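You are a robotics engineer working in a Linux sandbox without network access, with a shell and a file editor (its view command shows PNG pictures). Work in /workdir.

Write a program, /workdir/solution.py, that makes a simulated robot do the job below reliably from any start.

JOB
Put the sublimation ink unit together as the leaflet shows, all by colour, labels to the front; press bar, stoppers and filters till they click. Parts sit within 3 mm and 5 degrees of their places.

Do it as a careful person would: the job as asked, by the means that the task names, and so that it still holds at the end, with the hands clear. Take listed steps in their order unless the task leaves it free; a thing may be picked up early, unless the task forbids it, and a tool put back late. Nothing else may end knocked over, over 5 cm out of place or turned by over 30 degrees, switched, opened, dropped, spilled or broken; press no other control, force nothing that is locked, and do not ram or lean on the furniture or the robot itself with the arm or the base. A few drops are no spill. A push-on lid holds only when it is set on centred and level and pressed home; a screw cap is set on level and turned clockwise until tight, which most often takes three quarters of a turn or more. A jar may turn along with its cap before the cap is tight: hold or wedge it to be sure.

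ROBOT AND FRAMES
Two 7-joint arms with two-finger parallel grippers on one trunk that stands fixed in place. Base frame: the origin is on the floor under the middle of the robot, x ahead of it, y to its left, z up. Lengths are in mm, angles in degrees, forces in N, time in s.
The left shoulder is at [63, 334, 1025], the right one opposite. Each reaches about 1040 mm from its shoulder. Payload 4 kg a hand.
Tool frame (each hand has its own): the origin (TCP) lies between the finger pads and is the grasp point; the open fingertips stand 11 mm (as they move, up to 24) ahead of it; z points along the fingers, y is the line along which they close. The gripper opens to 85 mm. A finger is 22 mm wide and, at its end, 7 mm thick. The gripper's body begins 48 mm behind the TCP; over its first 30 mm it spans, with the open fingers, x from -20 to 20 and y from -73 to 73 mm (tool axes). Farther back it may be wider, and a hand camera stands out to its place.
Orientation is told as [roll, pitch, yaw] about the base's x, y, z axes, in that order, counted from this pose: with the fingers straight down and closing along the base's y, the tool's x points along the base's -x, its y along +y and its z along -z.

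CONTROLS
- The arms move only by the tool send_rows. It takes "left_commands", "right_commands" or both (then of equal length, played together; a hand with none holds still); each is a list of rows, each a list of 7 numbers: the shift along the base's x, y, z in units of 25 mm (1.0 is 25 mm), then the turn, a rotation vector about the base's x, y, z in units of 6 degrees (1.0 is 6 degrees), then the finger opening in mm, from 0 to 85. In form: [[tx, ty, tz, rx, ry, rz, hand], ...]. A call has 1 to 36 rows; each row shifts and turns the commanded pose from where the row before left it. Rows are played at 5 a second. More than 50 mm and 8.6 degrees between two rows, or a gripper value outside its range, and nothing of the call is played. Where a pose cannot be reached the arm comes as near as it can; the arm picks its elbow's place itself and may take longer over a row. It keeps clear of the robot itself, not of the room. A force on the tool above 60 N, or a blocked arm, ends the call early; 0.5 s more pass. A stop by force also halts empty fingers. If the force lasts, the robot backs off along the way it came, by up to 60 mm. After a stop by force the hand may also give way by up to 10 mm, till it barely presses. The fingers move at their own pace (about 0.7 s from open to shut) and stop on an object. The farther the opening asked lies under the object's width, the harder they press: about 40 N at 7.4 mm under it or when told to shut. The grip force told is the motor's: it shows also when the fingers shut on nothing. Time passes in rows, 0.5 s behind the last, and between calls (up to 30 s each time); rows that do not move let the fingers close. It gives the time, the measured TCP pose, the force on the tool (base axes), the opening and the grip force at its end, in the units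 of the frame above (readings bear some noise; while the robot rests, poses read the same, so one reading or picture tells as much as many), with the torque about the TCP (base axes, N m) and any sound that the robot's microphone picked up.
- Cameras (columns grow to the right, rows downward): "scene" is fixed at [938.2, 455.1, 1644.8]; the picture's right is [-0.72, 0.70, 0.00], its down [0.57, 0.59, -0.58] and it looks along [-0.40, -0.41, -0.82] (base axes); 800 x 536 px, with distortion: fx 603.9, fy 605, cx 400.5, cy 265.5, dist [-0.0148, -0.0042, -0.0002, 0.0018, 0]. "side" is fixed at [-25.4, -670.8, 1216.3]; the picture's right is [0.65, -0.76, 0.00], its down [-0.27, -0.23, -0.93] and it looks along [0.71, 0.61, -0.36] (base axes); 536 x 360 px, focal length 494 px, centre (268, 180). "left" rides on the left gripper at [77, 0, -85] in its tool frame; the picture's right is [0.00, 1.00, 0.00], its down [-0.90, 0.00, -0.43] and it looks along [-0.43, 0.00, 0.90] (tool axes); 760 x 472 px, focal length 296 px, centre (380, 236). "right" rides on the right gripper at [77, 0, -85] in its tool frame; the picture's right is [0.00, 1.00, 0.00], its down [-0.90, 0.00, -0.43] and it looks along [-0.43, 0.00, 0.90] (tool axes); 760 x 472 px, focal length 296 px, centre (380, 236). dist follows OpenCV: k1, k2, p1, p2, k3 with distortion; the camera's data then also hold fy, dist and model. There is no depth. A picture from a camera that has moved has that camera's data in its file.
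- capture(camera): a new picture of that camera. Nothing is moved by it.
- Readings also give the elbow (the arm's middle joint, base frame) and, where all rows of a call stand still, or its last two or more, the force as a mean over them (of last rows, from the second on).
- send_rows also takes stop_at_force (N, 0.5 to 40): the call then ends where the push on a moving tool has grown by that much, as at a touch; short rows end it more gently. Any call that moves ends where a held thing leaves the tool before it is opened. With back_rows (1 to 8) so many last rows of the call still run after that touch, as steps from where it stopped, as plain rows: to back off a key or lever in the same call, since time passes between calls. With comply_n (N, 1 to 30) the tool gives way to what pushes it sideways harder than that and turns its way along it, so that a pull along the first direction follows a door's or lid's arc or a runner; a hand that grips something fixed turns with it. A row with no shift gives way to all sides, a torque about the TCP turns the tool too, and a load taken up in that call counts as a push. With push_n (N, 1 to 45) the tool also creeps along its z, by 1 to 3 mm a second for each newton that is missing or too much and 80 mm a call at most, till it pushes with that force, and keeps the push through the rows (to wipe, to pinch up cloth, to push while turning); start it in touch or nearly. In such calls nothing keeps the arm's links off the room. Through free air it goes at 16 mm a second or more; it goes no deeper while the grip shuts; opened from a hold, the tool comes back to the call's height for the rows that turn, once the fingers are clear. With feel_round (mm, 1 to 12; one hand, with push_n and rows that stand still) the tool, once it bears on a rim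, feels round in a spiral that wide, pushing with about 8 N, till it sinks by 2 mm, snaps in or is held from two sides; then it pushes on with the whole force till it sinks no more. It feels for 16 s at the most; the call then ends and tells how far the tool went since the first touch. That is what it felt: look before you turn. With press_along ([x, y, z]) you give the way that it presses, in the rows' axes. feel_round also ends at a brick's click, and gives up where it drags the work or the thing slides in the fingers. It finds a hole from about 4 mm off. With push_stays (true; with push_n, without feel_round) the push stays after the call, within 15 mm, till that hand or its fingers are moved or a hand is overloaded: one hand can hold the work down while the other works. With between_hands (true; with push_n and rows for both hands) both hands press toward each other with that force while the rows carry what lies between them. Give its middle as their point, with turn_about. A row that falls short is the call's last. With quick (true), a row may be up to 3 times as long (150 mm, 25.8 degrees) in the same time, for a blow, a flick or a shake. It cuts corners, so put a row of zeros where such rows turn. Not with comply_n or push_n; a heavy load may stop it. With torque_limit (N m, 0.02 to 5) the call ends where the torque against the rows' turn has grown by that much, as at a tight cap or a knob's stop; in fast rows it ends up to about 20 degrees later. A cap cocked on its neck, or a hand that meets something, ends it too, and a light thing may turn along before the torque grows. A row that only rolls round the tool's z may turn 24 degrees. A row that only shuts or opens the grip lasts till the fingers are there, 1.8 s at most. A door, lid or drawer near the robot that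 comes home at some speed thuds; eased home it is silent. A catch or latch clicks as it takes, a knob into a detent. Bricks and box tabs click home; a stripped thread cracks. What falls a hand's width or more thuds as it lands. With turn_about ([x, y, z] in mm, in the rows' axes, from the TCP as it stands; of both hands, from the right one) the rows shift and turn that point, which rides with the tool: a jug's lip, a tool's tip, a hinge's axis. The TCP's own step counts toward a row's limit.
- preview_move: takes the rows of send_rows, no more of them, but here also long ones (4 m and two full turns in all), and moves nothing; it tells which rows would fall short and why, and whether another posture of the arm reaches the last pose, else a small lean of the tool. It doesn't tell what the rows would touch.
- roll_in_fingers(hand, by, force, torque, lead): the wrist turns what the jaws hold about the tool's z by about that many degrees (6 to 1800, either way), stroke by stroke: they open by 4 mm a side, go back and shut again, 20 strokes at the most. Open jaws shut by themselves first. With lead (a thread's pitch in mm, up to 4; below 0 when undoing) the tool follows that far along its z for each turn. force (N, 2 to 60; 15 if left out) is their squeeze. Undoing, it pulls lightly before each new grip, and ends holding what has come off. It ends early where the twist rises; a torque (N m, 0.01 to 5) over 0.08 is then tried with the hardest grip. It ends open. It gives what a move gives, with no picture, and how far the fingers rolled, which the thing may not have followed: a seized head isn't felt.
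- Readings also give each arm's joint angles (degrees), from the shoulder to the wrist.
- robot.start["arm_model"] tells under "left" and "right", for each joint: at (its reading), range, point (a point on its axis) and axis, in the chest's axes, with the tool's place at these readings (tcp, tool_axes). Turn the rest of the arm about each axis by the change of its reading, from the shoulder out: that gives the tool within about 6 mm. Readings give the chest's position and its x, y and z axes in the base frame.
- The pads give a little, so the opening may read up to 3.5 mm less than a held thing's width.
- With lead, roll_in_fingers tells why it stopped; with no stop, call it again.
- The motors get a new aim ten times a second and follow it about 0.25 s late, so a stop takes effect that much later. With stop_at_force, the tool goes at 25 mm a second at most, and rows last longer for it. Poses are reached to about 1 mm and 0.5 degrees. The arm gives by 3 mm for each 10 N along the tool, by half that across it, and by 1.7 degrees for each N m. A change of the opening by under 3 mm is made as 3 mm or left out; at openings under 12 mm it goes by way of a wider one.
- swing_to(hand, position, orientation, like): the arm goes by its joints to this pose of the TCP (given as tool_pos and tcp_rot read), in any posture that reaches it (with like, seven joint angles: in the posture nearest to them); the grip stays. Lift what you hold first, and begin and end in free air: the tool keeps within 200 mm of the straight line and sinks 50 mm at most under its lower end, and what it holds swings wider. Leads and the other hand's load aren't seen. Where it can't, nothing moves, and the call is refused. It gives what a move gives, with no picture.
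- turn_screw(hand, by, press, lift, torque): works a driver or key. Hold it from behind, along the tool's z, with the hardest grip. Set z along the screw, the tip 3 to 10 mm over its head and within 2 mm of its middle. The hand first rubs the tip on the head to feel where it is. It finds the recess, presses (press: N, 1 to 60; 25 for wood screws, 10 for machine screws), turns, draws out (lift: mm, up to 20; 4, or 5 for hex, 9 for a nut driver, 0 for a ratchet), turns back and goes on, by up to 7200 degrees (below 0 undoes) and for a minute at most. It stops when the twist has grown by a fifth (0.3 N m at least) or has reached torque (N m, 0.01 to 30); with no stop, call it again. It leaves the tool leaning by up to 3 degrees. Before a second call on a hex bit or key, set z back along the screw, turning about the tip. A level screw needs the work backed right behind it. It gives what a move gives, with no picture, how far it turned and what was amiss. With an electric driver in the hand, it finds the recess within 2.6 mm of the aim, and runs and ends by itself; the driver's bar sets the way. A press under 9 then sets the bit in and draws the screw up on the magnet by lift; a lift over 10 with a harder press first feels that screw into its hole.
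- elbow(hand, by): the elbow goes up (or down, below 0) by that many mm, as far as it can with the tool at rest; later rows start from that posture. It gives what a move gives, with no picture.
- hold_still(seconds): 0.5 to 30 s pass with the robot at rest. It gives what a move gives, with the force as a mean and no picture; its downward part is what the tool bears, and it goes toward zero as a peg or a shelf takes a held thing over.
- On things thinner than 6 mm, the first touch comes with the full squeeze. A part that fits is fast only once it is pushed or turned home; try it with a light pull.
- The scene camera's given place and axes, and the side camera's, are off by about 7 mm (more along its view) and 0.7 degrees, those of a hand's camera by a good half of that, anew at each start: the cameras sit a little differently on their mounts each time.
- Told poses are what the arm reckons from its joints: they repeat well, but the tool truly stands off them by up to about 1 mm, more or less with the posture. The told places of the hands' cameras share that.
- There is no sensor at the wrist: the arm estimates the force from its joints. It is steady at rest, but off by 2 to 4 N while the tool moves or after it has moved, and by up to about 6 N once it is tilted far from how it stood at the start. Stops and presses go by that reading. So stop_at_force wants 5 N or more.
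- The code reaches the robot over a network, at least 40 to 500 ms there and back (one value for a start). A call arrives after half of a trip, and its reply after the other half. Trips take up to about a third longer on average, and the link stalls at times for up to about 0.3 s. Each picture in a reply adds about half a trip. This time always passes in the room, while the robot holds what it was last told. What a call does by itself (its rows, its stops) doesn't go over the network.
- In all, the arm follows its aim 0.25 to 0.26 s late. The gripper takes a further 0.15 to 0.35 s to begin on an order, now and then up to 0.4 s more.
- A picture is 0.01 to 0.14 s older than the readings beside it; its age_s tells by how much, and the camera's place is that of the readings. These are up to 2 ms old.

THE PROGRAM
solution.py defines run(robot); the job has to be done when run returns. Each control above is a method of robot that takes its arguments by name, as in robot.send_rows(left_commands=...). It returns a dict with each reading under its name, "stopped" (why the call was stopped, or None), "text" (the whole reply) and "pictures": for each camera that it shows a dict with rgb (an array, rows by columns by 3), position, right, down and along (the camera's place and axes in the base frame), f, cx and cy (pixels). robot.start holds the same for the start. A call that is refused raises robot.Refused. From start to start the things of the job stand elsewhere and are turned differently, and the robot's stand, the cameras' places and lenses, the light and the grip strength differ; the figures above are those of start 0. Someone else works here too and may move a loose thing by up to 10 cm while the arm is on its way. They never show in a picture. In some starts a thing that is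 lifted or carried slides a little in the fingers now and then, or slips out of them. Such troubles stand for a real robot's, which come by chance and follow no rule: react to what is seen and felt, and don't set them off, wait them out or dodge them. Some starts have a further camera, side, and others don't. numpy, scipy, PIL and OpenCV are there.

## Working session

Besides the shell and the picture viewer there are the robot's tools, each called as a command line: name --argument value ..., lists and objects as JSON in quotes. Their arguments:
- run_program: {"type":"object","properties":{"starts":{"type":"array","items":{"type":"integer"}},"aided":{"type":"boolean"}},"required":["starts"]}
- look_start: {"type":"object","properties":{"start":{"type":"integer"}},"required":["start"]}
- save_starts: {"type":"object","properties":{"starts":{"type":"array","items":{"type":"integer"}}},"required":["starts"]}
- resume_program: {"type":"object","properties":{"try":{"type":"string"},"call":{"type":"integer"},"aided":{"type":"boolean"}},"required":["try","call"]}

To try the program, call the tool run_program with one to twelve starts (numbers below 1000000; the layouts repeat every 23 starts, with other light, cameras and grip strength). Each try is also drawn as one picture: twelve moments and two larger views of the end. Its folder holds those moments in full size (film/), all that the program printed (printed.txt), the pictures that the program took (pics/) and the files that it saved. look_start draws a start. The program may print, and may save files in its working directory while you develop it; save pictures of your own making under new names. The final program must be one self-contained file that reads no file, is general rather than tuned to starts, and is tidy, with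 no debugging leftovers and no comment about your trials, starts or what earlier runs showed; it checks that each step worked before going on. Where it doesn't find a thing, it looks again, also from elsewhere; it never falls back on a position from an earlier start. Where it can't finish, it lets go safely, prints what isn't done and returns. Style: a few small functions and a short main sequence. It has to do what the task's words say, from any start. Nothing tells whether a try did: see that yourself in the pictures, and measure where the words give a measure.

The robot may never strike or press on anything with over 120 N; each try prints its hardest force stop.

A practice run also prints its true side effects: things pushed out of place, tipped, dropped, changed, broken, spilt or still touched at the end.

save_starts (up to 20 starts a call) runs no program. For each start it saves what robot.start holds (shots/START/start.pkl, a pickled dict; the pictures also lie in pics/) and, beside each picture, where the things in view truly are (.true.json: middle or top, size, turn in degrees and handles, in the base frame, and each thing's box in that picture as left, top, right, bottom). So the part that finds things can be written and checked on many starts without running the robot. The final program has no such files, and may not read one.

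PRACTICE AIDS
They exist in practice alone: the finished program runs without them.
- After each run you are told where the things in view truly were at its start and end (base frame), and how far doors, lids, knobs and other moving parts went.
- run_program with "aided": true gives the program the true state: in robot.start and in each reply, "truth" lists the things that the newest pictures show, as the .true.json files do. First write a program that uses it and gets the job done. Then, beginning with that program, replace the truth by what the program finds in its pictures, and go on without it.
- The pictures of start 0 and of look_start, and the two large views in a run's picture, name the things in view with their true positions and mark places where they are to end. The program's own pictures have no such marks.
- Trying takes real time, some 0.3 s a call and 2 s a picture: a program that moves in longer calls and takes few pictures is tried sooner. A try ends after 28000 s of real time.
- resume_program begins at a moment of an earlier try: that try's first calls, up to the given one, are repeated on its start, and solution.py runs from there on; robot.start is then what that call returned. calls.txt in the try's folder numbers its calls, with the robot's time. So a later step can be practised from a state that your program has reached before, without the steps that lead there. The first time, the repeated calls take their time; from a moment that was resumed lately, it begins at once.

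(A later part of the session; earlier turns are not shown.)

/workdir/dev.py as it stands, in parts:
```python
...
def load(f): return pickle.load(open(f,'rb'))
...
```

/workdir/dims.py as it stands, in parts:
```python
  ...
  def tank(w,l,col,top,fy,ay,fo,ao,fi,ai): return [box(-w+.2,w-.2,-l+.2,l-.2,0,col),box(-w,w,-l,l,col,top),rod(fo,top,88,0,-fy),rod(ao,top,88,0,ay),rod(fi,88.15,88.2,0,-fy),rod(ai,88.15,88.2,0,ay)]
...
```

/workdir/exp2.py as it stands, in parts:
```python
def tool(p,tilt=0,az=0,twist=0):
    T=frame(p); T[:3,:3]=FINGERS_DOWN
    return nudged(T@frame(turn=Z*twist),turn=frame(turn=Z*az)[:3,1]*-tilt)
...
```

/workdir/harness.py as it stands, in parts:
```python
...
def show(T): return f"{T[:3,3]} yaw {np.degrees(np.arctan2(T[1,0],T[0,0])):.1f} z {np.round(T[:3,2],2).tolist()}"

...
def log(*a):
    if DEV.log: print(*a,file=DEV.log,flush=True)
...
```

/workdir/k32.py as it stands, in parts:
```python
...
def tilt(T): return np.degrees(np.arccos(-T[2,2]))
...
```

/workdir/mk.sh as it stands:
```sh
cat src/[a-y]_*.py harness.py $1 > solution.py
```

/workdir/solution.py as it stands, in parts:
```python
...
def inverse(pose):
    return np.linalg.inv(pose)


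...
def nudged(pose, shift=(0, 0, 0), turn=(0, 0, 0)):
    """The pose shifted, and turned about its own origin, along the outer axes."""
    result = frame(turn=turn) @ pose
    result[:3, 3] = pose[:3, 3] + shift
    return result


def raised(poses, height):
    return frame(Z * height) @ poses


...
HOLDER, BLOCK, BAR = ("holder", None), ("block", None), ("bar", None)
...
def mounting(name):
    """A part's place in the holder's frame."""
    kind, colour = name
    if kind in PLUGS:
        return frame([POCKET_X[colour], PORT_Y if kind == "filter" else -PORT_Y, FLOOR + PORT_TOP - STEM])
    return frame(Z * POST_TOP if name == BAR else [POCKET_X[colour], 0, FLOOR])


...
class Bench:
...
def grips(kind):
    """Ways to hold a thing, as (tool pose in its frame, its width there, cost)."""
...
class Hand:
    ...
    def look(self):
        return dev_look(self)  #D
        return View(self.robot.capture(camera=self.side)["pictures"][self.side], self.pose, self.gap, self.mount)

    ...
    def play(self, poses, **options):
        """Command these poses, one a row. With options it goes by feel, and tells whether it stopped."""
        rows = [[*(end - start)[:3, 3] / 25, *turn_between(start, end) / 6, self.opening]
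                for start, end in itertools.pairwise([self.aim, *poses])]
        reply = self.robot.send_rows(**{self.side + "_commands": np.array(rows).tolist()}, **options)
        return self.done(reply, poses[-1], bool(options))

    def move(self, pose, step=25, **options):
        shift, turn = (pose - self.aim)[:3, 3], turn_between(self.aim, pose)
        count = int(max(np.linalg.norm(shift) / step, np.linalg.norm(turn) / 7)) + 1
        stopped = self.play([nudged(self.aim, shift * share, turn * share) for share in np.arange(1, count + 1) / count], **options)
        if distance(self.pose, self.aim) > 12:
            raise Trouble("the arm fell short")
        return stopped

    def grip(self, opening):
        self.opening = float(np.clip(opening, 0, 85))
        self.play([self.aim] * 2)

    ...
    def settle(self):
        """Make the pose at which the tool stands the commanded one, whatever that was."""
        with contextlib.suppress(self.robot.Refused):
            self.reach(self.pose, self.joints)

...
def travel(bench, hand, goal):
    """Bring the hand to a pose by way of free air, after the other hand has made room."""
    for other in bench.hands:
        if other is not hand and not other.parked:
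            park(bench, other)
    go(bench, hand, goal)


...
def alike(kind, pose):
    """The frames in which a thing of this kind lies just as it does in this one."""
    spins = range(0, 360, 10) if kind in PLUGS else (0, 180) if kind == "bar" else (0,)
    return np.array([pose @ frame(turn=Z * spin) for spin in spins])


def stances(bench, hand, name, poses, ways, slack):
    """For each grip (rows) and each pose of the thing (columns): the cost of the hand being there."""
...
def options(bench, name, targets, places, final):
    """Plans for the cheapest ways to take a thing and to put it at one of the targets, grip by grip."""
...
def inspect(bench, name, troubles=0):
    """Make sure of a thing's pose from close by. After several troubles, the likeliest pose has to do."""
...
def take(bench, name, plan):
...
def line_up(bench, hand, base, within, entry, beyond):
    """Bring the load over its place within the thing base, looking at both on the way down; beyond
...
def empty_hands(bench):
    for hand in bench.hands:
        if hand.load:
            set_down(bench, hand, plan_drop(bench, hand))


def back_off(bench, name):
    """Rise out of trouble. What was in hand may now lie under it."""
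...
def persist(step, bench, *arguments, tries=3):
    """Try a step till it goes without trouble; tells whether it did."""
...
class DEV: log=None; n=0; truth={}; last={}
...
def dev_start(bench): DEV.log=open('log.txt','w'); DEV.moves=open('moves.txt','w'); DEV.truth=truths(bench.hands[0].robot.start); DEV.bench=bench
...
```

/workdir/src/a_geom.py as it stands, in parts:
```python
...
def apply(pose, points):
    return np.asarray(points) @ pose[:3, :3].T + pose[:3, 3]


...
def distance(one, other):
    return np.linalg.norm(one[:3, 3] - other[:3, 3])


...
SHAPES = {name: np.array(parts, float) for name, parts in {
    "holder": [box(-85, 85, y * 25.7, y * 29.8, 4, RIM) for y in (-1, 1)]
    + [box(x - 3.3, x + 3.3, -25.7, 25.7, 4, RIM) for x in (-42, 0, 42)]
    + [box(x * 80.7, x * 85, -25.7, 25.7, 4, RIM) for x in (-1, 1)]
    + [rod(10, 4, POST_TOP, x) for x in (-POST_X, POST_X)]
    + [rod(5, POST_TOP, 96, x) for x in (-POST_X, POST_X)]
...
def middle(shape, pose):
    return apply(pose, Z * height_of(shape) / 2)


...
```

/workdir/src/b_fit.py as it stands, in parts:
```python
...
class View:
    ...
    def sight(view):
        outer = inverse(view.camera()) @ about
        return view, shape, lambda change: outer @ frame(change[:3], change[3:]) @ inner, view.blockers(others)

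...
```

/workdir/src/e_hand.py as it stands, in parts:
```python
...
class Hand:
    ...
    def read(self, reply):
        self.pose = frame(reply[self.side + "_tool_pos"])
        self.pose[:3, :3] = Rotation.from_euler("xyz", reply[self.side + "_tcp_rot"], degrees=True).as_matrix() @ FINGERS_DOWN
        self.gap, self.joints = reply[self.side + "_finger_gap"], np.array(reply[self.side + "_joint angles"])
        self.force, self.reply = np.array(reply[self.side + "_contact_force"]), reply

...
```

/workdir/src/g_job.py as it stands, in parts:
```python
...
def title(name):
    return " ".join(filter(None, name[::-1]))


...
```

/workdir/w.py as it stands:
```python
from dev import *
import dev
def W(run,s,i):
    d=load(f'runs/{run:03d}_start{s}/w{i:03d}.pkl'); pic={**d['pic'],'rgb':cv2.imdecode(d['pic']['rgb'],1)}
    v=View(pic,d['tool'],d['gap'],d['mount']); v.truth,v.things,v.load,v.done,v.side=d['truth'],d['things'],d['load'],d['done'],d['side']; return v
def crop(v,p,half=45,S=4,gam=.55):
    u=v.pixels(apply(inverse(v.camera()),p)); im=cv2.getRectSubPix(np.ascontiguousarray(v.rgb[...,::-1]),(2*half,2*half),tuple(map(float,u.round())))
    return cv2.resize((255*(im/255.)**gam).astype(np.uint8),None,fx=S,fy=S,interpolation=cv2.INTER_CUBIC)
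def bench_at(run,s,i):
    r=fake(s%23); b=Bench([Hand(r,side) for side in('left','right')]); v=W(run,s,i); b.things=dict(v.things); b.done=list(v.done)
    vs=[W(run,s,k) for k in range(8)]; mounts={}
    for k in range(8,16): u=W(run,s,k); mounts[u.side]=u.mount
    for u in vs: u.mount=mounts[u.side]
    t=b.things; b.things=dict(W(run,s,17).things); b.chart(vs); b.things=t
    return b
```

```bash
cd /workdir && export OMP_NUM_THREADS=1 OPENBLAS_NUM_THREADS=1 && cat dev.py | head -40; cat > k50.py <<'EOF'
from w import *
ims=[]
for i in (66,67,68,69,91,92,93,112,113,114):
    v=W(30,141,i); name=('stopper','magenta'); t=v.truth[name]; print(i,show(t), {title(n):np.round(p[:3,3]).tolist() for n,p in v.things.items() if distance(p,t)<60})
    ims.append(crop(v,middle(SHAPES['stopper'],t),35,4))
cv2.imwrite('v/a.png',np.vstack([np.hstack(ims[:5]),np.hstack(ims[5:])]))
EOF
python k50.py; grep -E "^w6[5-9] " runs/030_start141/moves.txt | cut -c1-210
```

```text
import pickle,glob,sys,time
exec(''.join(open(f).read() for f in sorted(glob.glob('/workdir/src/[a-y]_*.py'))))
np.set_printoptions(suppress=True,linewidth=170,precision=2)
def load(f): return pickle.load(open(f,'rb'))
def oldview(f,m):
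    d=load(f); T=np.eye(4); T[:3,:3]=d['R']; T[:3,3]=d['p']; v=View(d['pic'],T,d['gap'],m); v.truth=d['truth']; return v
def draw(view,items,S=3,crop=True,gam=.7,size=None,step=1.5):
    im=cv2.resize((255*(view.rgb[...,::-1]/255.)**gam).astype(np.uint8),None,fx=S,fy=S,interpolation=cv2.INTER_CUBIC); A=[]
    for shape,pose in items:
        P=inverse(view.camera())@pose; pts,_=outline(shape,inverse(P)[:3,3],step); uv=(view.pixels(apply(P,pts))+.5)*S-.5; A.append(uv)
        for u in uv:
            if abs(u).max()<1e4: cv2.circle(im,(int(u[0]*16),int(u[1]*16)),10,(0,255,0),-1,cv2.LINE_AA,4)
    if size:
        c=(A[0].min(0)+A[0].max(0))/2; return cv2.getRectSubPix(im,size,(float(round(c[0])),float(round(c[1]))))
    return im
def sheet(ims,n,f='v/a.png'):
    h=max(i.shape[0] for i in ims); w=max(i.shape[1] for i in ims)
    ims=[np.pad(i,((0,h-i.shape[0]),(0,w-i.shape[1]),(0,0))) for i in ims]; ims+= [ims[0]*0]*(-len(ims)%n)
    cv2.imwrite(f,np.vstack([np.hstack(ims[i:i+n]) for i in range(0,len(ims),n)]))
def yawof(T): return np.degrees(np.arctan2(T[1,0],T[0,0]))
def lying(c,yaw,L):
    d=np.array([np.cos(np.radians(yaw)),np.sin(np.radians(yaw)),0]); return frame(np.array(c)+d*L/2,Z*yaw)@frame(turn=-90*Y)
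exec(open('/workdir/harness.py').read())
import json,types
def start_truth(s):
    T={}
    for f in glob.glob(f'/workdir/shots/{s}/pics/*.true.json'):
        for t in json.load(open(f))['things']:
            n,p=true_pose(t); T[n]=p
    return T
def fake(s): return types.SimpleNamespace(start=load(f'/workdir/shots/{s}/start.pkl'))
def survey(s,true_mount=True):
    import os
    D=load(sorted(glob.glob(f'/workdir/runs/*_start{s}/survey.pkl'))[0]); V=[]; T={}
    for d in D:
        v=View(d['pic'],d['tool'],d['gap'],np.zeros(6)); v.side=d['side']; V.append(v); T.update(truths(d))
    f=f'/workdir/v/mount{s}.pkl'
    if not os.path.exists(f):
        M={}
        for side in('left','right'):
66 [610.5   8.7 803. ] yaw 51.0 z [-0.05, -0.07, 1.0] {}
67 [612.5   5.7 778. ] yaw 51.0 z [-0.05, -0.07, 1.0] {}
68 [615.4   6.6 771.9] yaw 52.0 z [-0.44, -0.56, 0.71] {'magenta stopper': [610.0, 7.0, 765.0]}
69 [615.4   6.6 771.9] yaw 52.0 z [-0.44, -0.56, 0.71] {'magenta stopper': [610.0, 7.0, 765.0]}
91 [615.4   6.6 771.9] yaw 52.0 z [-0.44, -0.56, 0.71] {}
92 [615.4   6.6 771.9] yaw 52.0 z [-0.44, -0.56, 0.71] {}
93 [615.4   6.6 771.9] yaw 52.0 z [-0.44, -0.56, 0.71] {}
112 [615.4   6.6 771.9] yaw 52.0 z [-0.44, -0.56, 0.71] {}
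113 [615.4   6.6 771.9] yaw 52.0 z [-0.44, -0.56, 0.71] {}
114 [615.4   6.6 771.9] yaw 52.0 z [-0.44, -0.56, 0.71] {}
w65 l t 719.2 p [619.1 340.1 931.3] aim-p [0.5 0.  0.2] F [ 0.1 -0.7  0.6] gap 84.8 ff 0.1 q [-2, 26, 0, 102, -2, 28, 3] 
w65 l t 721.4 p [ 498.   323.  1111.5] aim-p [ 0.  -0.   0.2] F [ 1.2 -0.9  0.9] gap 84.8 ff 0.1 q [0, 0, 0, 100, 0, 55, 0] 
w65 l t 723.6 p [ 305.8  323.4 1220.6] aim-p [ 0.2 -0.3  0.1] F [ 0.9 -0.9  0.9] gap 84.8 ff 0.0 q [2, -26, 0, 98, 1, 83, -2] 
w65 l t 724.5 p [ 306.9  324.3 1220.3] aim-p [-0.3  0.6  0.7] F [ 0.4 -0.4  0.9] gap 84.8 ff 0.1 q [2, -26, 0, 98, 1, 83, -2] 
w65 r t 725.7 p [ 308.1 -325.6 1221.1] aim-p [-0.3  0.1 -0.1] F [-2.3 -0.4 -0.1] gap 25.6 ff 0.2 q [2, -26, 0, 98, 1, 82, -2] 
w65 r t 728.6 p [ 576.   -16.9 1177.9] aim-p [-0.8  0.1  0.4] F [-2.1 -0.5  1.1] gap 25.6 ff 0.0 q [17, 17, -2, 76, -30, 58, 38] 
w65 r t 731.7 p [676.  280.7 934.2] aim-p [ 0.  -0.1  0.4] F [ 0.7 -0.1 -0.1] gap 25.6 ff 0.0 q [34, 59, -2, 55, -60, 32, 79] 
w65 r t 733.5 p [676.9 278.7 834.4] aim-p [-0.5  1.  -0.1] F [-1.  -0.8 -0.4] gap 25.6 ff 0.1 q [30, 68, -11, 56, -66, 25, 95] 
w66 r t 734.8 p [679.2 275.6 816.1] aim-p [-0.5  0.2 -0.8] F [-0.3  1.  -0.7] gap 25.6 ff 0.1 q [29, 70, -13, 56, -66, 23, 98] 
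w66 r t 736.6 p [678.8 276.2 785.4] aim-p [-0.1 -0.4 -0.1] F [-0.3 -0.6  1.9] gap 25.6 ff 0.0 q [28, 73, -15, 55, -68, 22, 102] 
w66 r t 738.1 p [678.9 276.  785.4] aim-p [-0.2 -0.2 -0.1] F [-0.2 -0.6  1.6] gap 13.4 ff 22.6 q [28, 73, -15, 55, -68, 22, 102] 
w66 r t 739.3 p [678.6 275.8 835.1] aim-p [ 0.1 -0.   0.2] F [-1.7 -0.1 -0.6] gap 13.4 ff 22.7 q [30, 68, -12, 56, -64, 24, 94] 
w66 r t 741.0 p [679.  276.  934.8] aim-p [-0.3 -0.2  0.5] F [-0.2 -0.8 -1.3] gap 13.4 ff 22.5 q [34, 59, -2, 55, -60, 32, 80] 
w66 r t 743.5 p [658.2 220.  937.4] aim-p [ 0.1  0.4 -0.6] F [-0.7 -0.1  0.3] gap 13.4 ff 22.8 q [33, 55, -2, 52, -32, 44, 83] 
w66 r t 745.9 p [680.4 114.8 953.2] aim-p [-0.6 -0.2 -0.1] F [-1.4  1.3  1. ] gap 13.4 ff 22.8 q [33, 51, -2, 49, -3, 56, 86] 
w66 r t 748.8 p [596.2  22.3 944.8] aim-p [ 0.3 -0.5  0.3] F [0.8 1.1 0.4] gap 13.4 ff 22.9 q [49, 54, 0, 50, 35, 84, 75] 
w66 r t 750.5 p [597.6  21.4 834.7] aim-p [-0.2 -0.5  0.6] F [ 0.9 -1.6  3.2] gap 13.4 ff 22.7 q [49, 60, 0, 57, 36, 73, 67] 
w67 r t 752.0 p [599.   18.5 808.9] aim-p [0.1 0.2 0.8] F [-0.8 -2.1  3.6] gap 13.4 ff 23.1 q [49, 63, 1, 57, 36, 71, 66] 
w68 r t 753.4 p [598.9  18.  804. ] aim-p [-0.3  0.2  0.3] F [-1.3 -1.3  2.2] gap 13.4 ff 23.5 q [50, 63, 1, 58, 37, 70, 65] 
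w68 r t 754.6 p [598.8  18.4 804. ] aim-p [0. 0. 0.] F [-1.4  0.2  3.3] gap 13.4 ff 23.2 q [50, 63, 1, 58, 37, 70, 65] {'stopped': "stopped in row 2 (right hand): the force on the tool changed by as much as was
w68 r t 755.9 p [598.8  18.5 804. ] aim-p [0. 0. 0.] F [-1.2 -0.2  2.8] gap 13.4 ff 23.2 q [50, 63, 1, 58, 37, 70, 65] {'stopped': "stopped in row 2 (right hand): the force on the tool changed by as much as was
w68 r t 765.7 p [594.3  19.  797.5] aim-p [0. 0. 0.] F [ 1.  -2.   2.7] gap 13.1 ff 22.4 q [50, 64, 2, 58, 37, 70, 64] {'stopped': 'stopped in row 2 (right hand): it sank and bears again, or is held from two si
w68 r t 766.6 p [594.4  19.  797.5] aim-p [-0.1  0.   0. ] F [ 1.3 -1.9  2. ] gap 13.1 ff 21.2 q [50, 64, 1, 58, 37, 70, 64] 
w68 r t 767.4 p [594.4  19.  797.5] aim-p [0. 0. 0.] F [ 1.1 -1.8  2.1] gap 13.1 ff 22.6 q [50, 64, 1, 58, 37, 70, 64] 
w68 r t 768.9 p [594.4  19.  797.5] aim-p [0. 0. 0.] F [ 1.3 -1.9  1.6] gap 25.3 ff 0.0 q [50, 64, 1, 58, 37, 70, 64] 
w68 r t 770.1 p [594.4  18.9 847.8] aim-p [ 0.   0.1 -0.3] F [1.4 0.4 2.4] gap 25.3 ff 0.0 q [50, 60, 1, 57, 37, 74, 67] 
w68 r t 773.3 p [594.1  18.6 937.5] aim-p [0.3 0.4 0. ] F [-0.9 -0.7 -0.3] gap 25.3 ff 0.1 q [50, 54, 0, 52, 36, 83, 73] 
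w68 r t 776.1 p [ 516.4 -215.  1149.6] aim-p [ 0.4 -0.1 -0.7] F [0.7 0.  0.9] gap 25.3 ff 0.1 q [26, 14, 0, 75, 18, 83, 36] 
w68 r t 778.8 p [ 307.3 -324.5 1220.7] aim-p [0.6 0.3 0.4] F [-0.3  0.4  0.7] gap 25.3 ff 0.0 q [3, -26, 0, 98, 1, 82, -2] 
w68 r t 779.6 p [ 307.9 -325.8 1220.6] aim-p [-0.1  0.3  0.4] F [-1.2  0.2  1.1] gap 25.3 ff 0.1 q [3, -26, 0, 98, 1, 83, -2] 
w68 l t 781.1 p [ 306.8  324.4 1220.3] aim-p [-0.2  0.5  0.7] F [ 1.5 -1.3  0.6] gap 25.9 ff 0.0 q [2, -26, 0, 98, 1, 83, -2] 
w68 l t 784.8 p [ 498.9  174.8 1136.4] aim-p [0.3 0.  0.7] F [ 0.1 -0.1  1.3] gap 25.9 ff 0.0 q [9, 6, -3, 88, -12, 66, -59] 
w68 l t 788.4 p [608.8   8.9 944.4] aim-p [-0.2 -0.3  0.1] F [ 0.9 -0.8  1. ] gap 25.9 ff 0.1 q [21, 37, 1, 79, -28, 49, -115] 
w68 l t 789.9 p [609.1  10.  853.9] aim-p [-0.5  0.2  0.4] F [0.5 0.1 0.3] gap 25.9 ff 0.0 q [19, 44, -2, 85, -32, 37, -107] 
w69 l t 791.1 p [608.7  10.2 854.1] aim-p [ 0.4 -0.2 -0.2] F [0.1 0.1 0.4] gap 25.9 ff 0.1 q [19, 44, -2, 85, -32, 37, -107] 
w69 l t 792.4 p [608.8  10.5 853.1] aim-p [ 0.3 -0.5  0.8] F [0.7 0.2 0.5] gap 32.0 ff 0.1 q [19, 44, -2, 85, -32, 37, -107] 
w69 l t 793.8 p [609.2  10.8 943. ] aim-p [-0.1 -0.8  0.9] F [ 0.2 -0.6  0.2] gap 32.0 ff 0.1 q [21, 37, 2, 79, -28, 49, -114] 
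w69 l t 795.3 p [609.3  10.7 943.3] aim-p [-0.2 -0.7  0.6] F [ 0.1 -0.9  1. ] gap 85.1 ff 0.0 q [21, 37, 2, 79, -28, 49, -114] 
w69 l t 801.2 p [ 508.5  274.8 1079.8] aim-p [-0.  -0.4  0.8] F [ 1.1 -1.5  1. ] gap 85.1 ff 0.1 q [8, 3, -2, 103, 5, 49, -12] 
w69 l t 802.2 p [ 509.1  276.1 1080.4] aim-p [0.1 0.1 0.6] F [ 0.9 -1.   1.1] gap 85.1 ff 0.1 q [8, 3, -2, 103, 5, 50, -12] 
```

View /workdir/v/a.png

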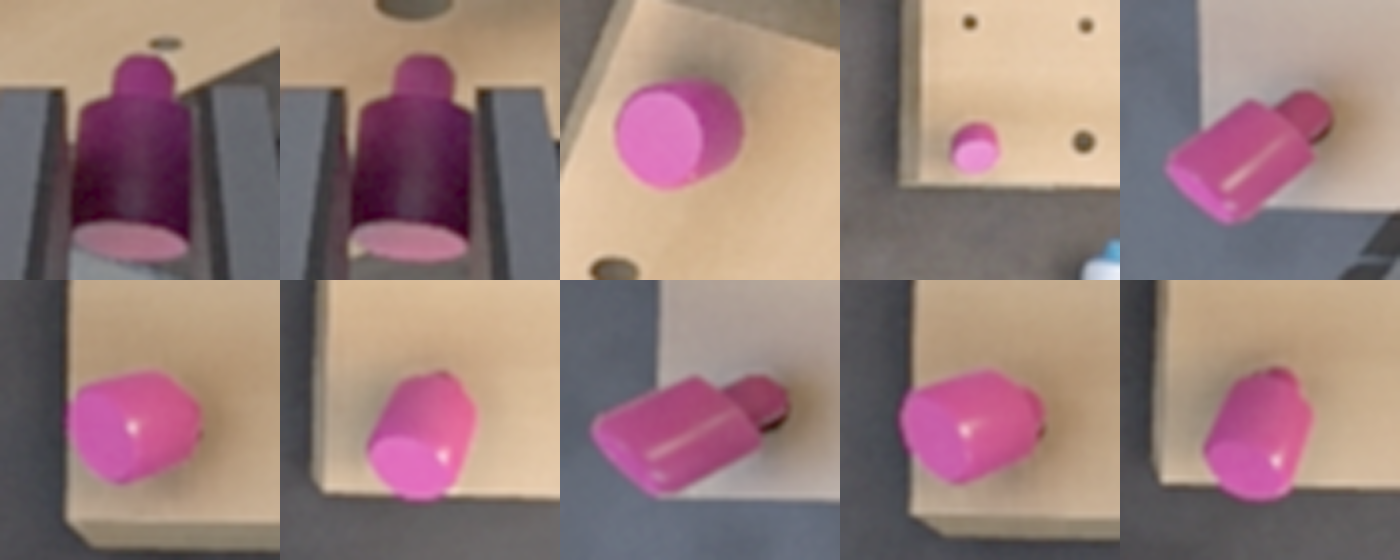

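```bash
cd /workdir && export OMP_NUM_THREADS=1 OPENBLAS_NUM_THREADS=1 && cat > k51.py <<'EOF'
from w import *
import re
rows=[]
for f in sorted(glob.glob('runs/0[23]*_start*/log.txt')):
    run,s=map(int,re.search(r'runs/(\d+)_start(\d+)',f).groups())
    if run not in (20,26,29,30) and run<31: continue
    L=open(f).read().split('\n'); lean=None
    for i,l in enumerate(L):
        m=re.search(r' plan (\w+) cost .* lean (\d+) tilt (\d+)>(\d+)',l)
        if m: lean=int(m[2]); tilt=int(m[3]),int(m[4])
        m=re.search(r'w(\d+) hold (\w+) (stopper|filter) .*? err \[(.*?)\] ([\d.]+)',l)
        if m and i+2<len(L) and 'sunk' in L[i+2]:
            b=re.search(r'sighting (\w+) .*? err \[(.*?)\]',L[i+1]); w=int(m[1])
            e=np.array(m[4].split(),float)-np.array(b[2].split(),float)
            v=W(run,s,w); sight=apply(v.tool@v.load[1],Z*4)-v.told[:3,3]; u=sight*[1,1,0]; el=np.degrees(np.arctan2(-sight[2],np.linalg.norm(u))); u/=np.linalg.norm(u)
            j=i+2; hs=[]; felt=None; snap=False; drift=0
            while j<len(L) and re.search('sunk|felt|press z',L[j]):
                if 'sunk' in L[j]: hs.append(float(L[j].split()[2]))
                if 'felt' in L[j]: felt=float(L[j].split()[2]); fx=np.array(re.search(r'\[(.*?)\]',L[j])[1].split(),float)
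                snap|='snap' in L[j]; j+=1
            bad='TROUBLE' in ' '.join(L[j:j+6]) 
            rows.append([run,s,w,m[3]=='filter',b[1]=='block',lean,el,e@u,e@np.cross(Z,u),e[2],float(m[5]),hs[-1],np.nan if felt is None else felt,*( (fx@u,fx@np.cross(Z,u)) if felt is not None else (0,0)),snap,bad,tilt[0]])
R=np.array(rows,float); pickle.dump(R,open('v/rims.pkl','wb')); np.set_printoptions(precision=1,threshold=10000)
print(len(R)); print('run s w filt blk lean elev  eu ev ez ang h felt fu fv snap bad')
print(R[np.isfinite(R[:,12])][:,:17])
for f in (0,1):
    D=R[(R[:,3]==f)&~np.isfinite(R[:,12])]; print('direct',len(D),'|e| sorted top',np.sort(np.hypot(D[:,7],D[:,8]))[-14:],'h',np.sort(D[:,11])[-8:], 'nosnap',(D[(D[:,4]==0),15]==0).sum())
    for lo,hi in((0,35),(35,55),(55,91)):
        D=R[(R[:,3]==f)&(R[:,6]>=lo)&(R[:,6]<hi)]
        if len(D): print(' elev',lo,hi,len(D),'eu %.1f±%.1f ev %.1f±%.1f ez %.1f±%.1f'%tuple(np.c_[D[:,7:10].mean(0),D[:,7:10].std(0)].ravel()),'corr %.2f'%np.corrcoef(D[:,7],D[:,9])[0,1],'felt',np.isfinite(D[:,12]).sum())
EOF
python k51.py
```

```text
Traceback (most recent call last):
  File "/workdir/k51.py", line 22, in <module>
    rows.append([run,s,w,m[3]=='filter',b[1]=='block',lean,el,e@u,e@np.cross(Z,u),e[2],float(m[5]),hs[-1],np.nan if felt is None else felt,*( (fx@u,fx@np.cross(Z,u)) if felt is not None else (0,0)),snap,bad,tilt[0]])
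                                                                                                                                               ~~^~
ValueError: matmul: Input operand 1 has a mismatch in its core dimension 0, with gufunc signature (n?,k),(k,m?)->(n?,m?) (size 3 is different from 2)
```

```bash
cd /workdir && export OMP_NUM_THREADS=1 OPENBLAS_NUM_THREADS=1 && sed -i 's/(fx@u,fx@np.cross(Z,u))/(fx[:2]@u[:2],fx[:2]@np.cross(Z,u)[:2])/' k51.py && python k51.py
```

```text
203
run s w filt blk lean elev  eu ev ez ang h felt fu fv snap bad
[[ 20.  116.   83.    1.    0.   20.   40.6  -1.3  -0.8   1.1   2.6   7.9   1.7  -0.6   0.3   0.    1. ]
 [ 20.  118.  101.    1.    0.   90.   44.2   3.8  -0.1  -1.7   0.8   5.   -0.8   2.3   1.1   1.    0. ]
 [ 20.  127.   87.    1.    0.   20.   72.7   2.1  -3.   -2.5   0.8   5.   -2.4   1.8  -4.2   0.    0. ]
 [ 20.  131.   73.    0.    0.   90.  -26.9  -2.8   0.1  -0.6   4.5   5.8  -0.1  -3.9   1.9   1.    0. ]
 [ 26.  119.   55.    0.    0.   90.  -29.5  -0.6   0.1  -0.6   0.9   5.9   0.3  -0.9  -0.    1.    1. ]
 [ 26.  119.   65.    0.    0.   50.   78.4  -0.2  -1.1   1.5   1.6   7.4   2.2  -5.1  -2.5   1.    0. ]
 [ 26.  119.   71.    0.    0.   35.   27.9  -0.7  -1.7   1.3   3.    8.4   2.5  -3.6  -1.3   1.    0. ]
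 [ 26.  120.   89.    0.    0.   90.  -29.4   2.2  -0.3   1.3   1.3   2.6   2.5   0.6   1.3   0.    1. ]
 [ 26.  120.  116.    0.    0.   90.  -29.6   2.3  -1.1   1.6   0.1   2.6   1.5   3.8   1.2   1.    0. ]
 [ 26.  120.  122.    0.    0.   90.   41.3   1.4  -0.8   1.1   1.1   2.4   2.   -0.7   1.3   1.    0. ]
 [ 26.  122.   56.    0.    0.   90.   42.    2.6   0.7   0.5   4.1   6.8   1.6   2.6   2.1   1.    0. ]
 [ 26.  122.   73.    0.    0.    0.   60.8   0.6   0.4  -2.7   4.5   3.9  -0.4   7.    3.5   1.    1. ]
 [ 26.  124.   65.    0.    0.   90.   42.1   3.2   0.3  -1.4   2.2   6.    0.6   0.7   0.6   1.    0. ]
 [ 26.  124.   77.    0.    0.   80.   53.3   1.3  -0.3   1.9   0.4   2.9   2.2  -0.7   1.7   1.    0. ]
 [ 26.  124.  104.    1.    0.    0.   54.4   0.8  -0.3  -2.8   0.2   4.3  -1.9   1.    0.    1.    0. ]
 [ 26.  126.   73.    0.    0.   90.   41.    0.4   0.5  -0.6   1.    4.9  -0.1  -3.6   0.4   1.    0. ]
 [ 29.  121.   81.    0.    0.   90.   37.9  -1.4  -0.7   0.9   6.5   7.7   2.4  -1.3  -1.    1.    0. ]
 [ 29.  121.   92.    0.    0.   90.   39.6  -1.9  -1.    1.2   1.1   7.    2.9  -3.4  -3.    1.    0. ]
 [ 29.  129.   68.    0.    0.   90.   42.5  -0.3   1.    1.5   0.3   2.9   2.4  -2.3   2.7   1.    0. ]
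 [ 29.  132.   55.    0.    0.   90.   40.3   3.2   0.3  -2.5   0.5   5.   -0.6   2.2  -0.9   1.    0. ]
 [ 29.  132.   73.    0.    0.   90.   39.8   4.1   0.1  -3.4   2.2   3.9  -1.7   3.5  -1.3   1.    0. ]
 [ 29.  132.   99.    1.    0.   90.   40.6   5.9  -0.2  -3.3   2.6   3.6   3.6  -0.8  -3.9   0.    1. ]
 [ 29.  132.  125.    1.    0.   50.    8.4  -0.6   0.2   0.2   2.7   6.7  -0.4   4.9  -2.7   0.    1. ]
 [ 29.  132.  144.    1.    0.   90.   41.5   3.1  -0.1  -1.1   1.    5.2   5.3  -1.1  -4.9   0.    1. ]
 [ 29.  134.   60.    0.    0.   35.   19.5  -2.4   2.    0.8   1.8   8.4   2.9  -1.7   3.3   1.    0. ]
 [ 29.  134.   66.    0.    0.   90.   43.5  -1.5  -0.1   1.    0.7   6.8   1.8  -5.    1.6   1.    1. ]
 [ 29.  134.   74.    0.    0.   90.   41.   -1.3  -0.1   2.4   1.6   7.1   2.   -5.8  -0.8   1.    0. ]
 [ 29.  134.  106.    1.    0.   27.   30.   -1.    1.5   0.7   2.4   3.5   1.   -0.8  -2.9   1.    0. ]
 [ 30.  139.   61.    0.    0.   90.   43.   -0.1   0.    1.3   0.7   4.9   1.5  -2.6  -0.7   1.    0. ]
 [ 30.  139.   67.    0.    0.   90.   43.3  -1.   -0.3   0.7   1.4   5.5   2.1  -5.9  -4.4   1.    0. ]
 [ 30.  139.   73.    0.    0.   90.  -27.2  -1.4   0.9  -0.9   2.    6.8   0.6  -2.7   1.    1.    0. ]
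 [ 30.  139.   98.    1.    0.   65.   -6.7  -2.6   0.1  -1.9   0.7   4.7  -1.9   4.   -2.8   0.    1. ]
 [ 30.  139.  164.    1.    0.   65.   -5.5  -1.4   0.6  -0.7   1.8   6.1   0.7  -2.1   1.4   1.    0. ]
 [ 30.  141.   67.    0.    1.   35.   21.7  -4.3   0.2   1.5   4.9   9.7   3.2  -3.4  -2.8   0.    1. ]
 [ 30.  150.   56.    0.    0.   90.   44.8  -1.6   1.2   1.5   2.1   3.4   3.5  -1.9  -2.    1.    0. ]
 [ 30.  150.   62.    0.    0.   90.   38.6  -0.   -1.    0.3   3.4   3.6   1.2  -1.4   1.7   1.    0. ]
 [ 30.  150.   96.    1.    0.   65.   63.4  -0.3   0.4   1.5   1.    2.6   2.1  -0.6   3.5   1.    0. ]
 [ 30.  154.   96.    0.    0.   90.   42.3  -0.6  -0.1   1.2   0.1   8.    2.3  -2.6  -1.1   1.    0. ]
 [ 30.  154.  103.    0.    0.   90.   42.   -1.6   0.5   2.6   3.8   8.1   3.8  -4.4  -1.8   0.    0. ]
 [ 30.  154.  105.    0.    0.   90.   40.8  -0.8   0.4   2.5   3.7   9.5   3.4  -5.3   0.6   1.    0. ]
 [ 30.  154.  111.    0.    0.    0.   60.4  -0.2  -0.1  -2.5   2.5   2.4  -1.6   3.6  -1.7   0.    0. ]
 [ 30.  154.  137.    1.    0.   80.   56.   -1.8  -0.2   2.6   5.6   4.    3.   -4.5   0.5   1.    0. ]
 [ 30.  156.   64.    0.    0.   90.   38.5  -1.1   0.2   2.7   2.6   8.5   2.6  -3.    0.8   1.    0. ]
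 [ 30.  156.   69.    0.    0.   90.  -28.9  -1.3   0.1  -0.7   0.7   6.2   0.1  -2.   -1.7   1.    0. ]
 [ 30.  156.   75.    0.    0.   90.   40.3   0.1  -0.2   0.2   0.4   7.2   1.7  -1.2  -1.2   1.    1. ]
 [ 30.  156.   85.    0.    0.   90.   42.2  -1.7  -0.    2.    0.4   8.2   2.7  -2.7   1.4   1.    0. ]]
direct 61 |e| sorted top [2.3 2.4 2.5 2.5 2.6 2.7 2.8 2.9 2.9 3.  3.2 3.3 3.3 5. ] h [2.2 3.  3.2 3.4 3.4 3.6 3.7 4.4] nosnap 9
 elev 0 35 8 eu -1.3±1.3 ev 0.0±1.1 ez 1.4±0.4 corr 0.02 felt 3
 elev 35 55 49 eu 0.9±1.6 ev -0.0±0.7 ez -0.1±1.5 corr -0.80 felt 22
 elev 55 91 17 eu -0.3±1.6 ev -0.2±0.6 ez -1.2±1.7 corr 0.17 felt 3
direct 96 |e| sorted top [1.8 1.8 1.9 1.9 2.  2.  2.2 2.4 2.5 2.7 2.7 2.8 3.2 3.4] h [2.1 2.3 2.5 3.1 3.2 3.6 4.7 4.9] nosnap 3
 elev 0 35 24 eu 0.2±0.9 ev 0.3±0.7 ez 0.0±0.7 corr -0.64 felt 2
 elev 35 55 31 eu 1.3±1.5 ev -0.1±0.5 ez -0.9±1.1 corr -0.60 felt 5
 elev 55 91 46 eu 0.5±1.1 ev -0.1±0.7 ez -1.3±1.3 corr -0.59 felt 3
```

```bash
cd /workdir && cat resume_base.py; echo ------; cat x_b.py | head -60; echo -----; grep -n -E "capture" runs/030_start139/calls.txt | sed -n '95,100p'; grep -E "plan" runs/030_start139/log.txt | cut -c1-120; sed -n '1,3p' runs/030_start139/calls.txt | cut -c1-200
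```

```text
def restore(robot, run_, s, i):
    import types
    st=pickle.load(open(f'/workdir/shots/{s%23}/start.pkl','rb'))
    hands=[Hand(types.SimpleNamespace(start=st),side) for side in("left","right")]; bench=Bench(hands)
    def W(k):
        d=pickle.load(open(f'/workdir/runs/{run_:03d}_start{s}/w{k:03d}.pkl','rb')); d['view']=View({**d['pic'],'rgb':cv2.imdecode(d['pic']['rgb'],1)},d['tool'],d['gap'],d['mount']); return d
    mounts={d['side']:d['mount'] for d in map(W,range(8,16))}; d=W(i)
    for h in hands:
        h.robot=robot; h.read(robot.start); h.aim=h.pose; h.mount[:]=mounts[h.side]; h.opening=float(round(h.gap)); h.parked=h.side!=d['side']
        if h.side==d['side'] and d['load']: h.load=d['load']; h.opening=float(round(h.gap+.5)-9)
    vs=[W(k) for k in range(8)]
    for u in vs: u['view'].mount=mounts[u['side']]
    bench.things=dict(W(17)['things']); bench.chart([u['view'] for u in vs]); bench.things=dict(d['things']); bench.done=list(d['done']); bench.handled=list(ORDER)
    dev_start(bench); DEV.truth=d['truth']
    return bench,[h for h in hands if h.side==d['side']][0]
------

def strand(bench, name, spot):
    inspect(bench, name); ways = grips(name[0])
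    targets = np.concatenate([alike(name[0], frame([*spot, TABLE + 9], Z * yaw) @ frame(turn=Y * 90)) for yaw in RANDOM.uniform(0, 360, 3)])
    free = copy.copy(bench); free.clutter = [c for c in bench.clutter if c[0] > 900]
    plan = min(options(bench, name, targets, [stances(free, hand, name, targets, ways, 12) for hand in bench.hands], False), key=lambda p: p.cost)
    before = bench.things[name]; take(bench, name, plan); set_down(bench, plan.hand, plan.target); plan.hand.look()
    log('stranded', title(name), show(DEV.truth[name]))
    bench.things.pop(name); bench.leads[name] = []; park(bench, plan.hand)

def run(robot):
    bench = Bench([Hand(robot, side) for side in ("left", "right")])
    dev_start(bench)
    persist(survey, bench)
    for n, spot in ((('filter', 'cyan'), (1000, 330)), (('stopper', 'magenta'), (930, 160)), (('filter', 'yellow'), (950, 20))):
        try:
            strand(bench, n, spot)
            inspect(bench, n, 3); shift(bench, n, 0, False); inspect(bench, n); log('fetched', show(DEV.truth[n]))
        except Trouble as e: log('TROUBLE', title(n), e); back_off(bench, n); empty_hands(bench)
    persist(withdraw, bench)
-----
639:639 1222.7 s capture
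643:643 1228.5 s capture
647:647 1240.3 s capture
658:658 1259.9 s capture
660:660 1262.4 s capture
683:683 1296.4 s capture
cyan tank plan left cost 1.5 50 12 lean 0 tilt 0>0 final t 194
magenta tank plan left cost 2.3 50 12 lean 0 tilt 0>0 final t 245
yellow tank plan left cost 1.7 50 12 lean 0 tilt 0>0 final t 304
black tank plan left cost 2.3 50 12 lean 20 tilt 20>20 final t 359
bar plan left cost 1.8 22 12 lean 0 tilt 0>0 final t 426
magenta stopper plan left cost 4.7 14 12 lean 0 tilt 0>0 final t 510
yellow stopper plan left cost 3.7 14 12 lean 90 tilt 0>90 final t 592
cyan stopper plan right cost 5.0 14 12 lean 90 tilt 0>90 final t 712
black stopper plan right cost 8.9 14 12 lean 90 tilt 10>90 final t 816
magenta filter plan right cost 22.5 17 12 lean 90 tilt 10>0 [594.7 126.9 768.5] t 905
magenta filter plan right cost 11.1 17 12 lean 27 tilt 63>27 [623.5 -61.3 767.5] t 951
magenta filter plan left cost 4.5 17 12 lean 20 tilt 20>20 final t 1005
yellow filter plan left cost 11.3 17 12 lean 65 tilt 25>65 [ 624.5 -144.3  767.5] t 1092
yellow filter plan left cost 4.5 17 12 lean 20 tilt 20>20 final t 1149
cyan filter plan right cost 5.5 17 12 lean 65 tilt 25>65 final t 1228
cyan filter plan left cost 107.0 17 12 lean 65 tilt 25>65 final t 1581
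cyan filter plan left cost 106.8 17 12 lean 65 tilt 25>25 [587.5 243.  768.5] t 1805
cyan filter plan right cost 5.4 17 12 lean 65 tilt 25>65 final t 1857
black filter plan left cost 4.4 17 12 lean 20 tilt 20>20 final t 1944
1 1.0 s send_rows
2 5.6 s swing_to
3 10.2 s swing_to
```

```bash
cd /workdir && cat > x_c.py <<'EOF'

def lean_of(plan): return np.degrees(np.arccos(np.clip(-plan.grip[2,2],-1,1)))
def truth_state(hand, name):
    hand.look(); t=DEV.truth[name]; tank=DEV.truth[('tank','cyan')]
    seat=tank@inverse(mounting(('tank','cyan')))@mounting((name[0],'cyan'))
    return (t-seat)[:3,3], np.degrees(np.arccos(min(1,t[2,2])))
def trials(bench, name, low, high, cases):
    inspect(bench,name); ways=grips(name[0]); seat=bench.seat((name[0],'cyan')); targets=alike(name[0],seat)
    plans=[p for p in options(bench,name,targets,[stances(bench,h,name,targets,ways,1) for h in bench.hands],True) if low<=lean_of(p)<=high]
    plan=min(plans,key=lambda p:p.cost); hand=plan.hand; log('PLAN',title(name),hand.side,plan.cost,lean_of(plan))
    take(bench,name,plan); within=inverse(bench.things[HOLDER])@plan.target
    tool=line_up(bench,hand,HOLDER,within,7,0)
    u=(hand.pose-hand.pose@hand.lens)[:3,3]; log('sight',u); u[2]=0; u/=np.linalg.norm(u); B=np.array([u,np.cross(Z,u),Z])
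    for du,dv,r in cases:
        d,tilt=truth_state(hand,name); tool=nudged(hand.aim,0); tool[:3,3]=hand.pose[:3,3]-d+B.T@[du,dv,0]
        hand.move(raised(tool,10)); free=hand.force[2]
        for _ in range(2):
            if hand.pose[2, 3] > tool[2, 3] + (2.3 if hand.force[2] < free + 3 else 7): hand.move(raised(tool, -1), step=10, stop_at_force=8)
        h=hand.pose[2,3]-tool[2,3]; d1,t1=truth_state(hand,name); s='T %s tilt0 %.0f h %.1f true %s %.0f'%((du,dv,r),tilt,h,B@d1,t1)
        if h>2.3 and r:
            t0=hand.reply['clock']; said=hand.play([hand.aim]*2,push_n=10,feel_round=r,press_along=[0,0,-1]); t0=hand.reply['clock']-t0; h=B@(hand.pose-tool)[:3,3]; hand.settle()
            d1,t1=truth_state(hand,name); s+=' | felt %s %.0fs true %s %.0f %s'%(h,t0,B@d1,t1,(said or '')[30:60])
        log(s)
        if hand.clicks: log('clicked'); break
        hand.move(raised(hand.aim,tool[2,3]+11-hand.aim[2,3]))
        if t1>12:
            t=DEV.truth[name]; axis=np.cross(t[:3,2],Z); hand.move(nudged(raised(hand.aim,4),turn=axis/np.linalg.norm(axis)*t1*.8)); log('righted')
    travel(bench,hand,raised(hand.aim,40)); empty_hands(bench)

def run(robot):
    bench = Bench([Hand(robot, side) for side in ("left", "right")])
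    dev_start(bench)
    persist(survey, bench)
    persist(install,bench,('tank','cyan'),True)
    cases=[(1,0,3),(-1,0,3),(0,1.2,3),(1.7,0,3),(-1.7,0,3),(0,-1.7,3),(2.4,0,3),(-2.4,0,3),(0,2.4,3),(2.4,0,2),(-2.4,0,2),(3.2,0,3),(-3.2,0,3),(2.4,0,5),(-2.4,0,5),(4,0,3),(-4,0,3),(4,0,5),(-4,0,5),(5.5,0,0),(-5.5,0,0)]
    for name,low,high in ((('filter','cyan'),75,120),(('filter','yellow'),0,30),(('stopper','yellow'),75,120)):
        try: trials(bench,name,low,high,cases)
        except (Trouble,ValueError) as e: log('TROUBLE',e); back_off(bench,name); empty_hands(bench)
EOF
cp solution.py solution_dev030.py; sh mk.sh x_c.py
```

```text
(no output)
```

run_program --starts '[150]' --aided true

```text
start 150: the program ran to its end; ended at 1145 s after 802 calls; force stops 0; side effects: none; picture: runs/031_start150/film.png
truly, at the start (base frame, mm): ink tank holder middle [703.0, 42.0, 808.0], turned -90.0 degrees; cyan ink tank middle [573.0, 245.0, 804.0], turned -110.0 degrees; magenta ink tank middle [695.0, 306.0, 804.0], turned 87.0 degrees; yellow ink tank middle [717.0, 235.0, 804.0], turned 164.0 degrees; black ink tank middle [635.0, 394.0, 804.0], turned 110.0 degrees; retaining bar middle [575.0, 108.0, 779.0], turned -62.0 degrees; cyan fill stopper middle [559.0, -126.0, 775.0], turned -90.0 degrees; magenta fill stopper middle [753.0, -120.0, 767.0], turned 136.0 degrees; yellow fill stopper middle [512.0, -107.0, 767.0], turned 108.0 degrees; black fill stopper middle [512.0, -72.0, 767.0], turned -122.0 degrees; cyan air filter middle [515.0, -36.0, 768.0], turned -111.0 degrees; magenta air filter middle [705.0, -136.0, 768.0], turned 38.0 degrees; yellow air filter middle [601.0, -42.0, 780.0], turned -90.0 degrees; black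 air filter middle [601.0, -126.0, 780.0], turned -90.0 degrees; plug block middle [580.0, -105.0, 766.0], turned -90.0 degrees; leaflet middle [693.0, -435.0, 893.0], turned -104.0 degrees
truly, at the end (base frame, mm): ink tank holder middle [750.0, 34.0, 808.0], turned -86.0 degrees; cyan ink tank middle [742.0, 129.0, 811.0], turned -85.0 degrees; magenta ink tank middle [695.0, 306.0, 804.0], turned 87.0 degrees; yellow ink tank middle [717.0, 235.0, 804.0], turned 164.0 degrees; black ink tank middle [635.0, 394.0, 804.0], turned 110.0 degrees; retaining bar middle [575.0, 108.0, 779.0], turned -62.0 degrees; cyan fill stopper middle [565.0, -129.0, 775.0], turned -89.0 degrees; magenta fill stopper middle [753.0, -120.0, 767.0], turned 136.0 degrees; yellow fill stopper middle [570.0, 316.0, 767.0], turned -162.0 degrees; black fill stopper middle [513.0, -71.0, 767.0], turned -29.0 degrees; cyan air filter middle [631.0, 172.0, 768.0], turned -20.0 degrees; magenta air filter middle [705.0, -136.0, 768.0], turned 38.0 degrees; yellow air filter middle [587.0, 245.0, 775.0], turned -62.0 degrees; black air filter middle [605.0, -128.0, 780.0], turned -89.0 degrees; flower transfer middle [870.0, 220.0, 760.0], its own corners [[815.0, 264.0, 760.0], [826.0, 165.0, 760.0], [925.0, 175.0, 760.0], [915.0, 275.0, 760.0]], 100% lying open; blank photo plate middle [900.0, 370.0, 761.0], turned -87.0 degrees
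truly, parts that move: window sash turns from 0 (shut) to 80 (open) degrees: 0 at the start, 0 to 0 on the way, 0 at the end; sticky roll turns from 0 (shut) to 360 (open) degrees: 0 at the start, 0 to 0 on the way, 0 at the end
cyan tank: the holder is not where it was
```

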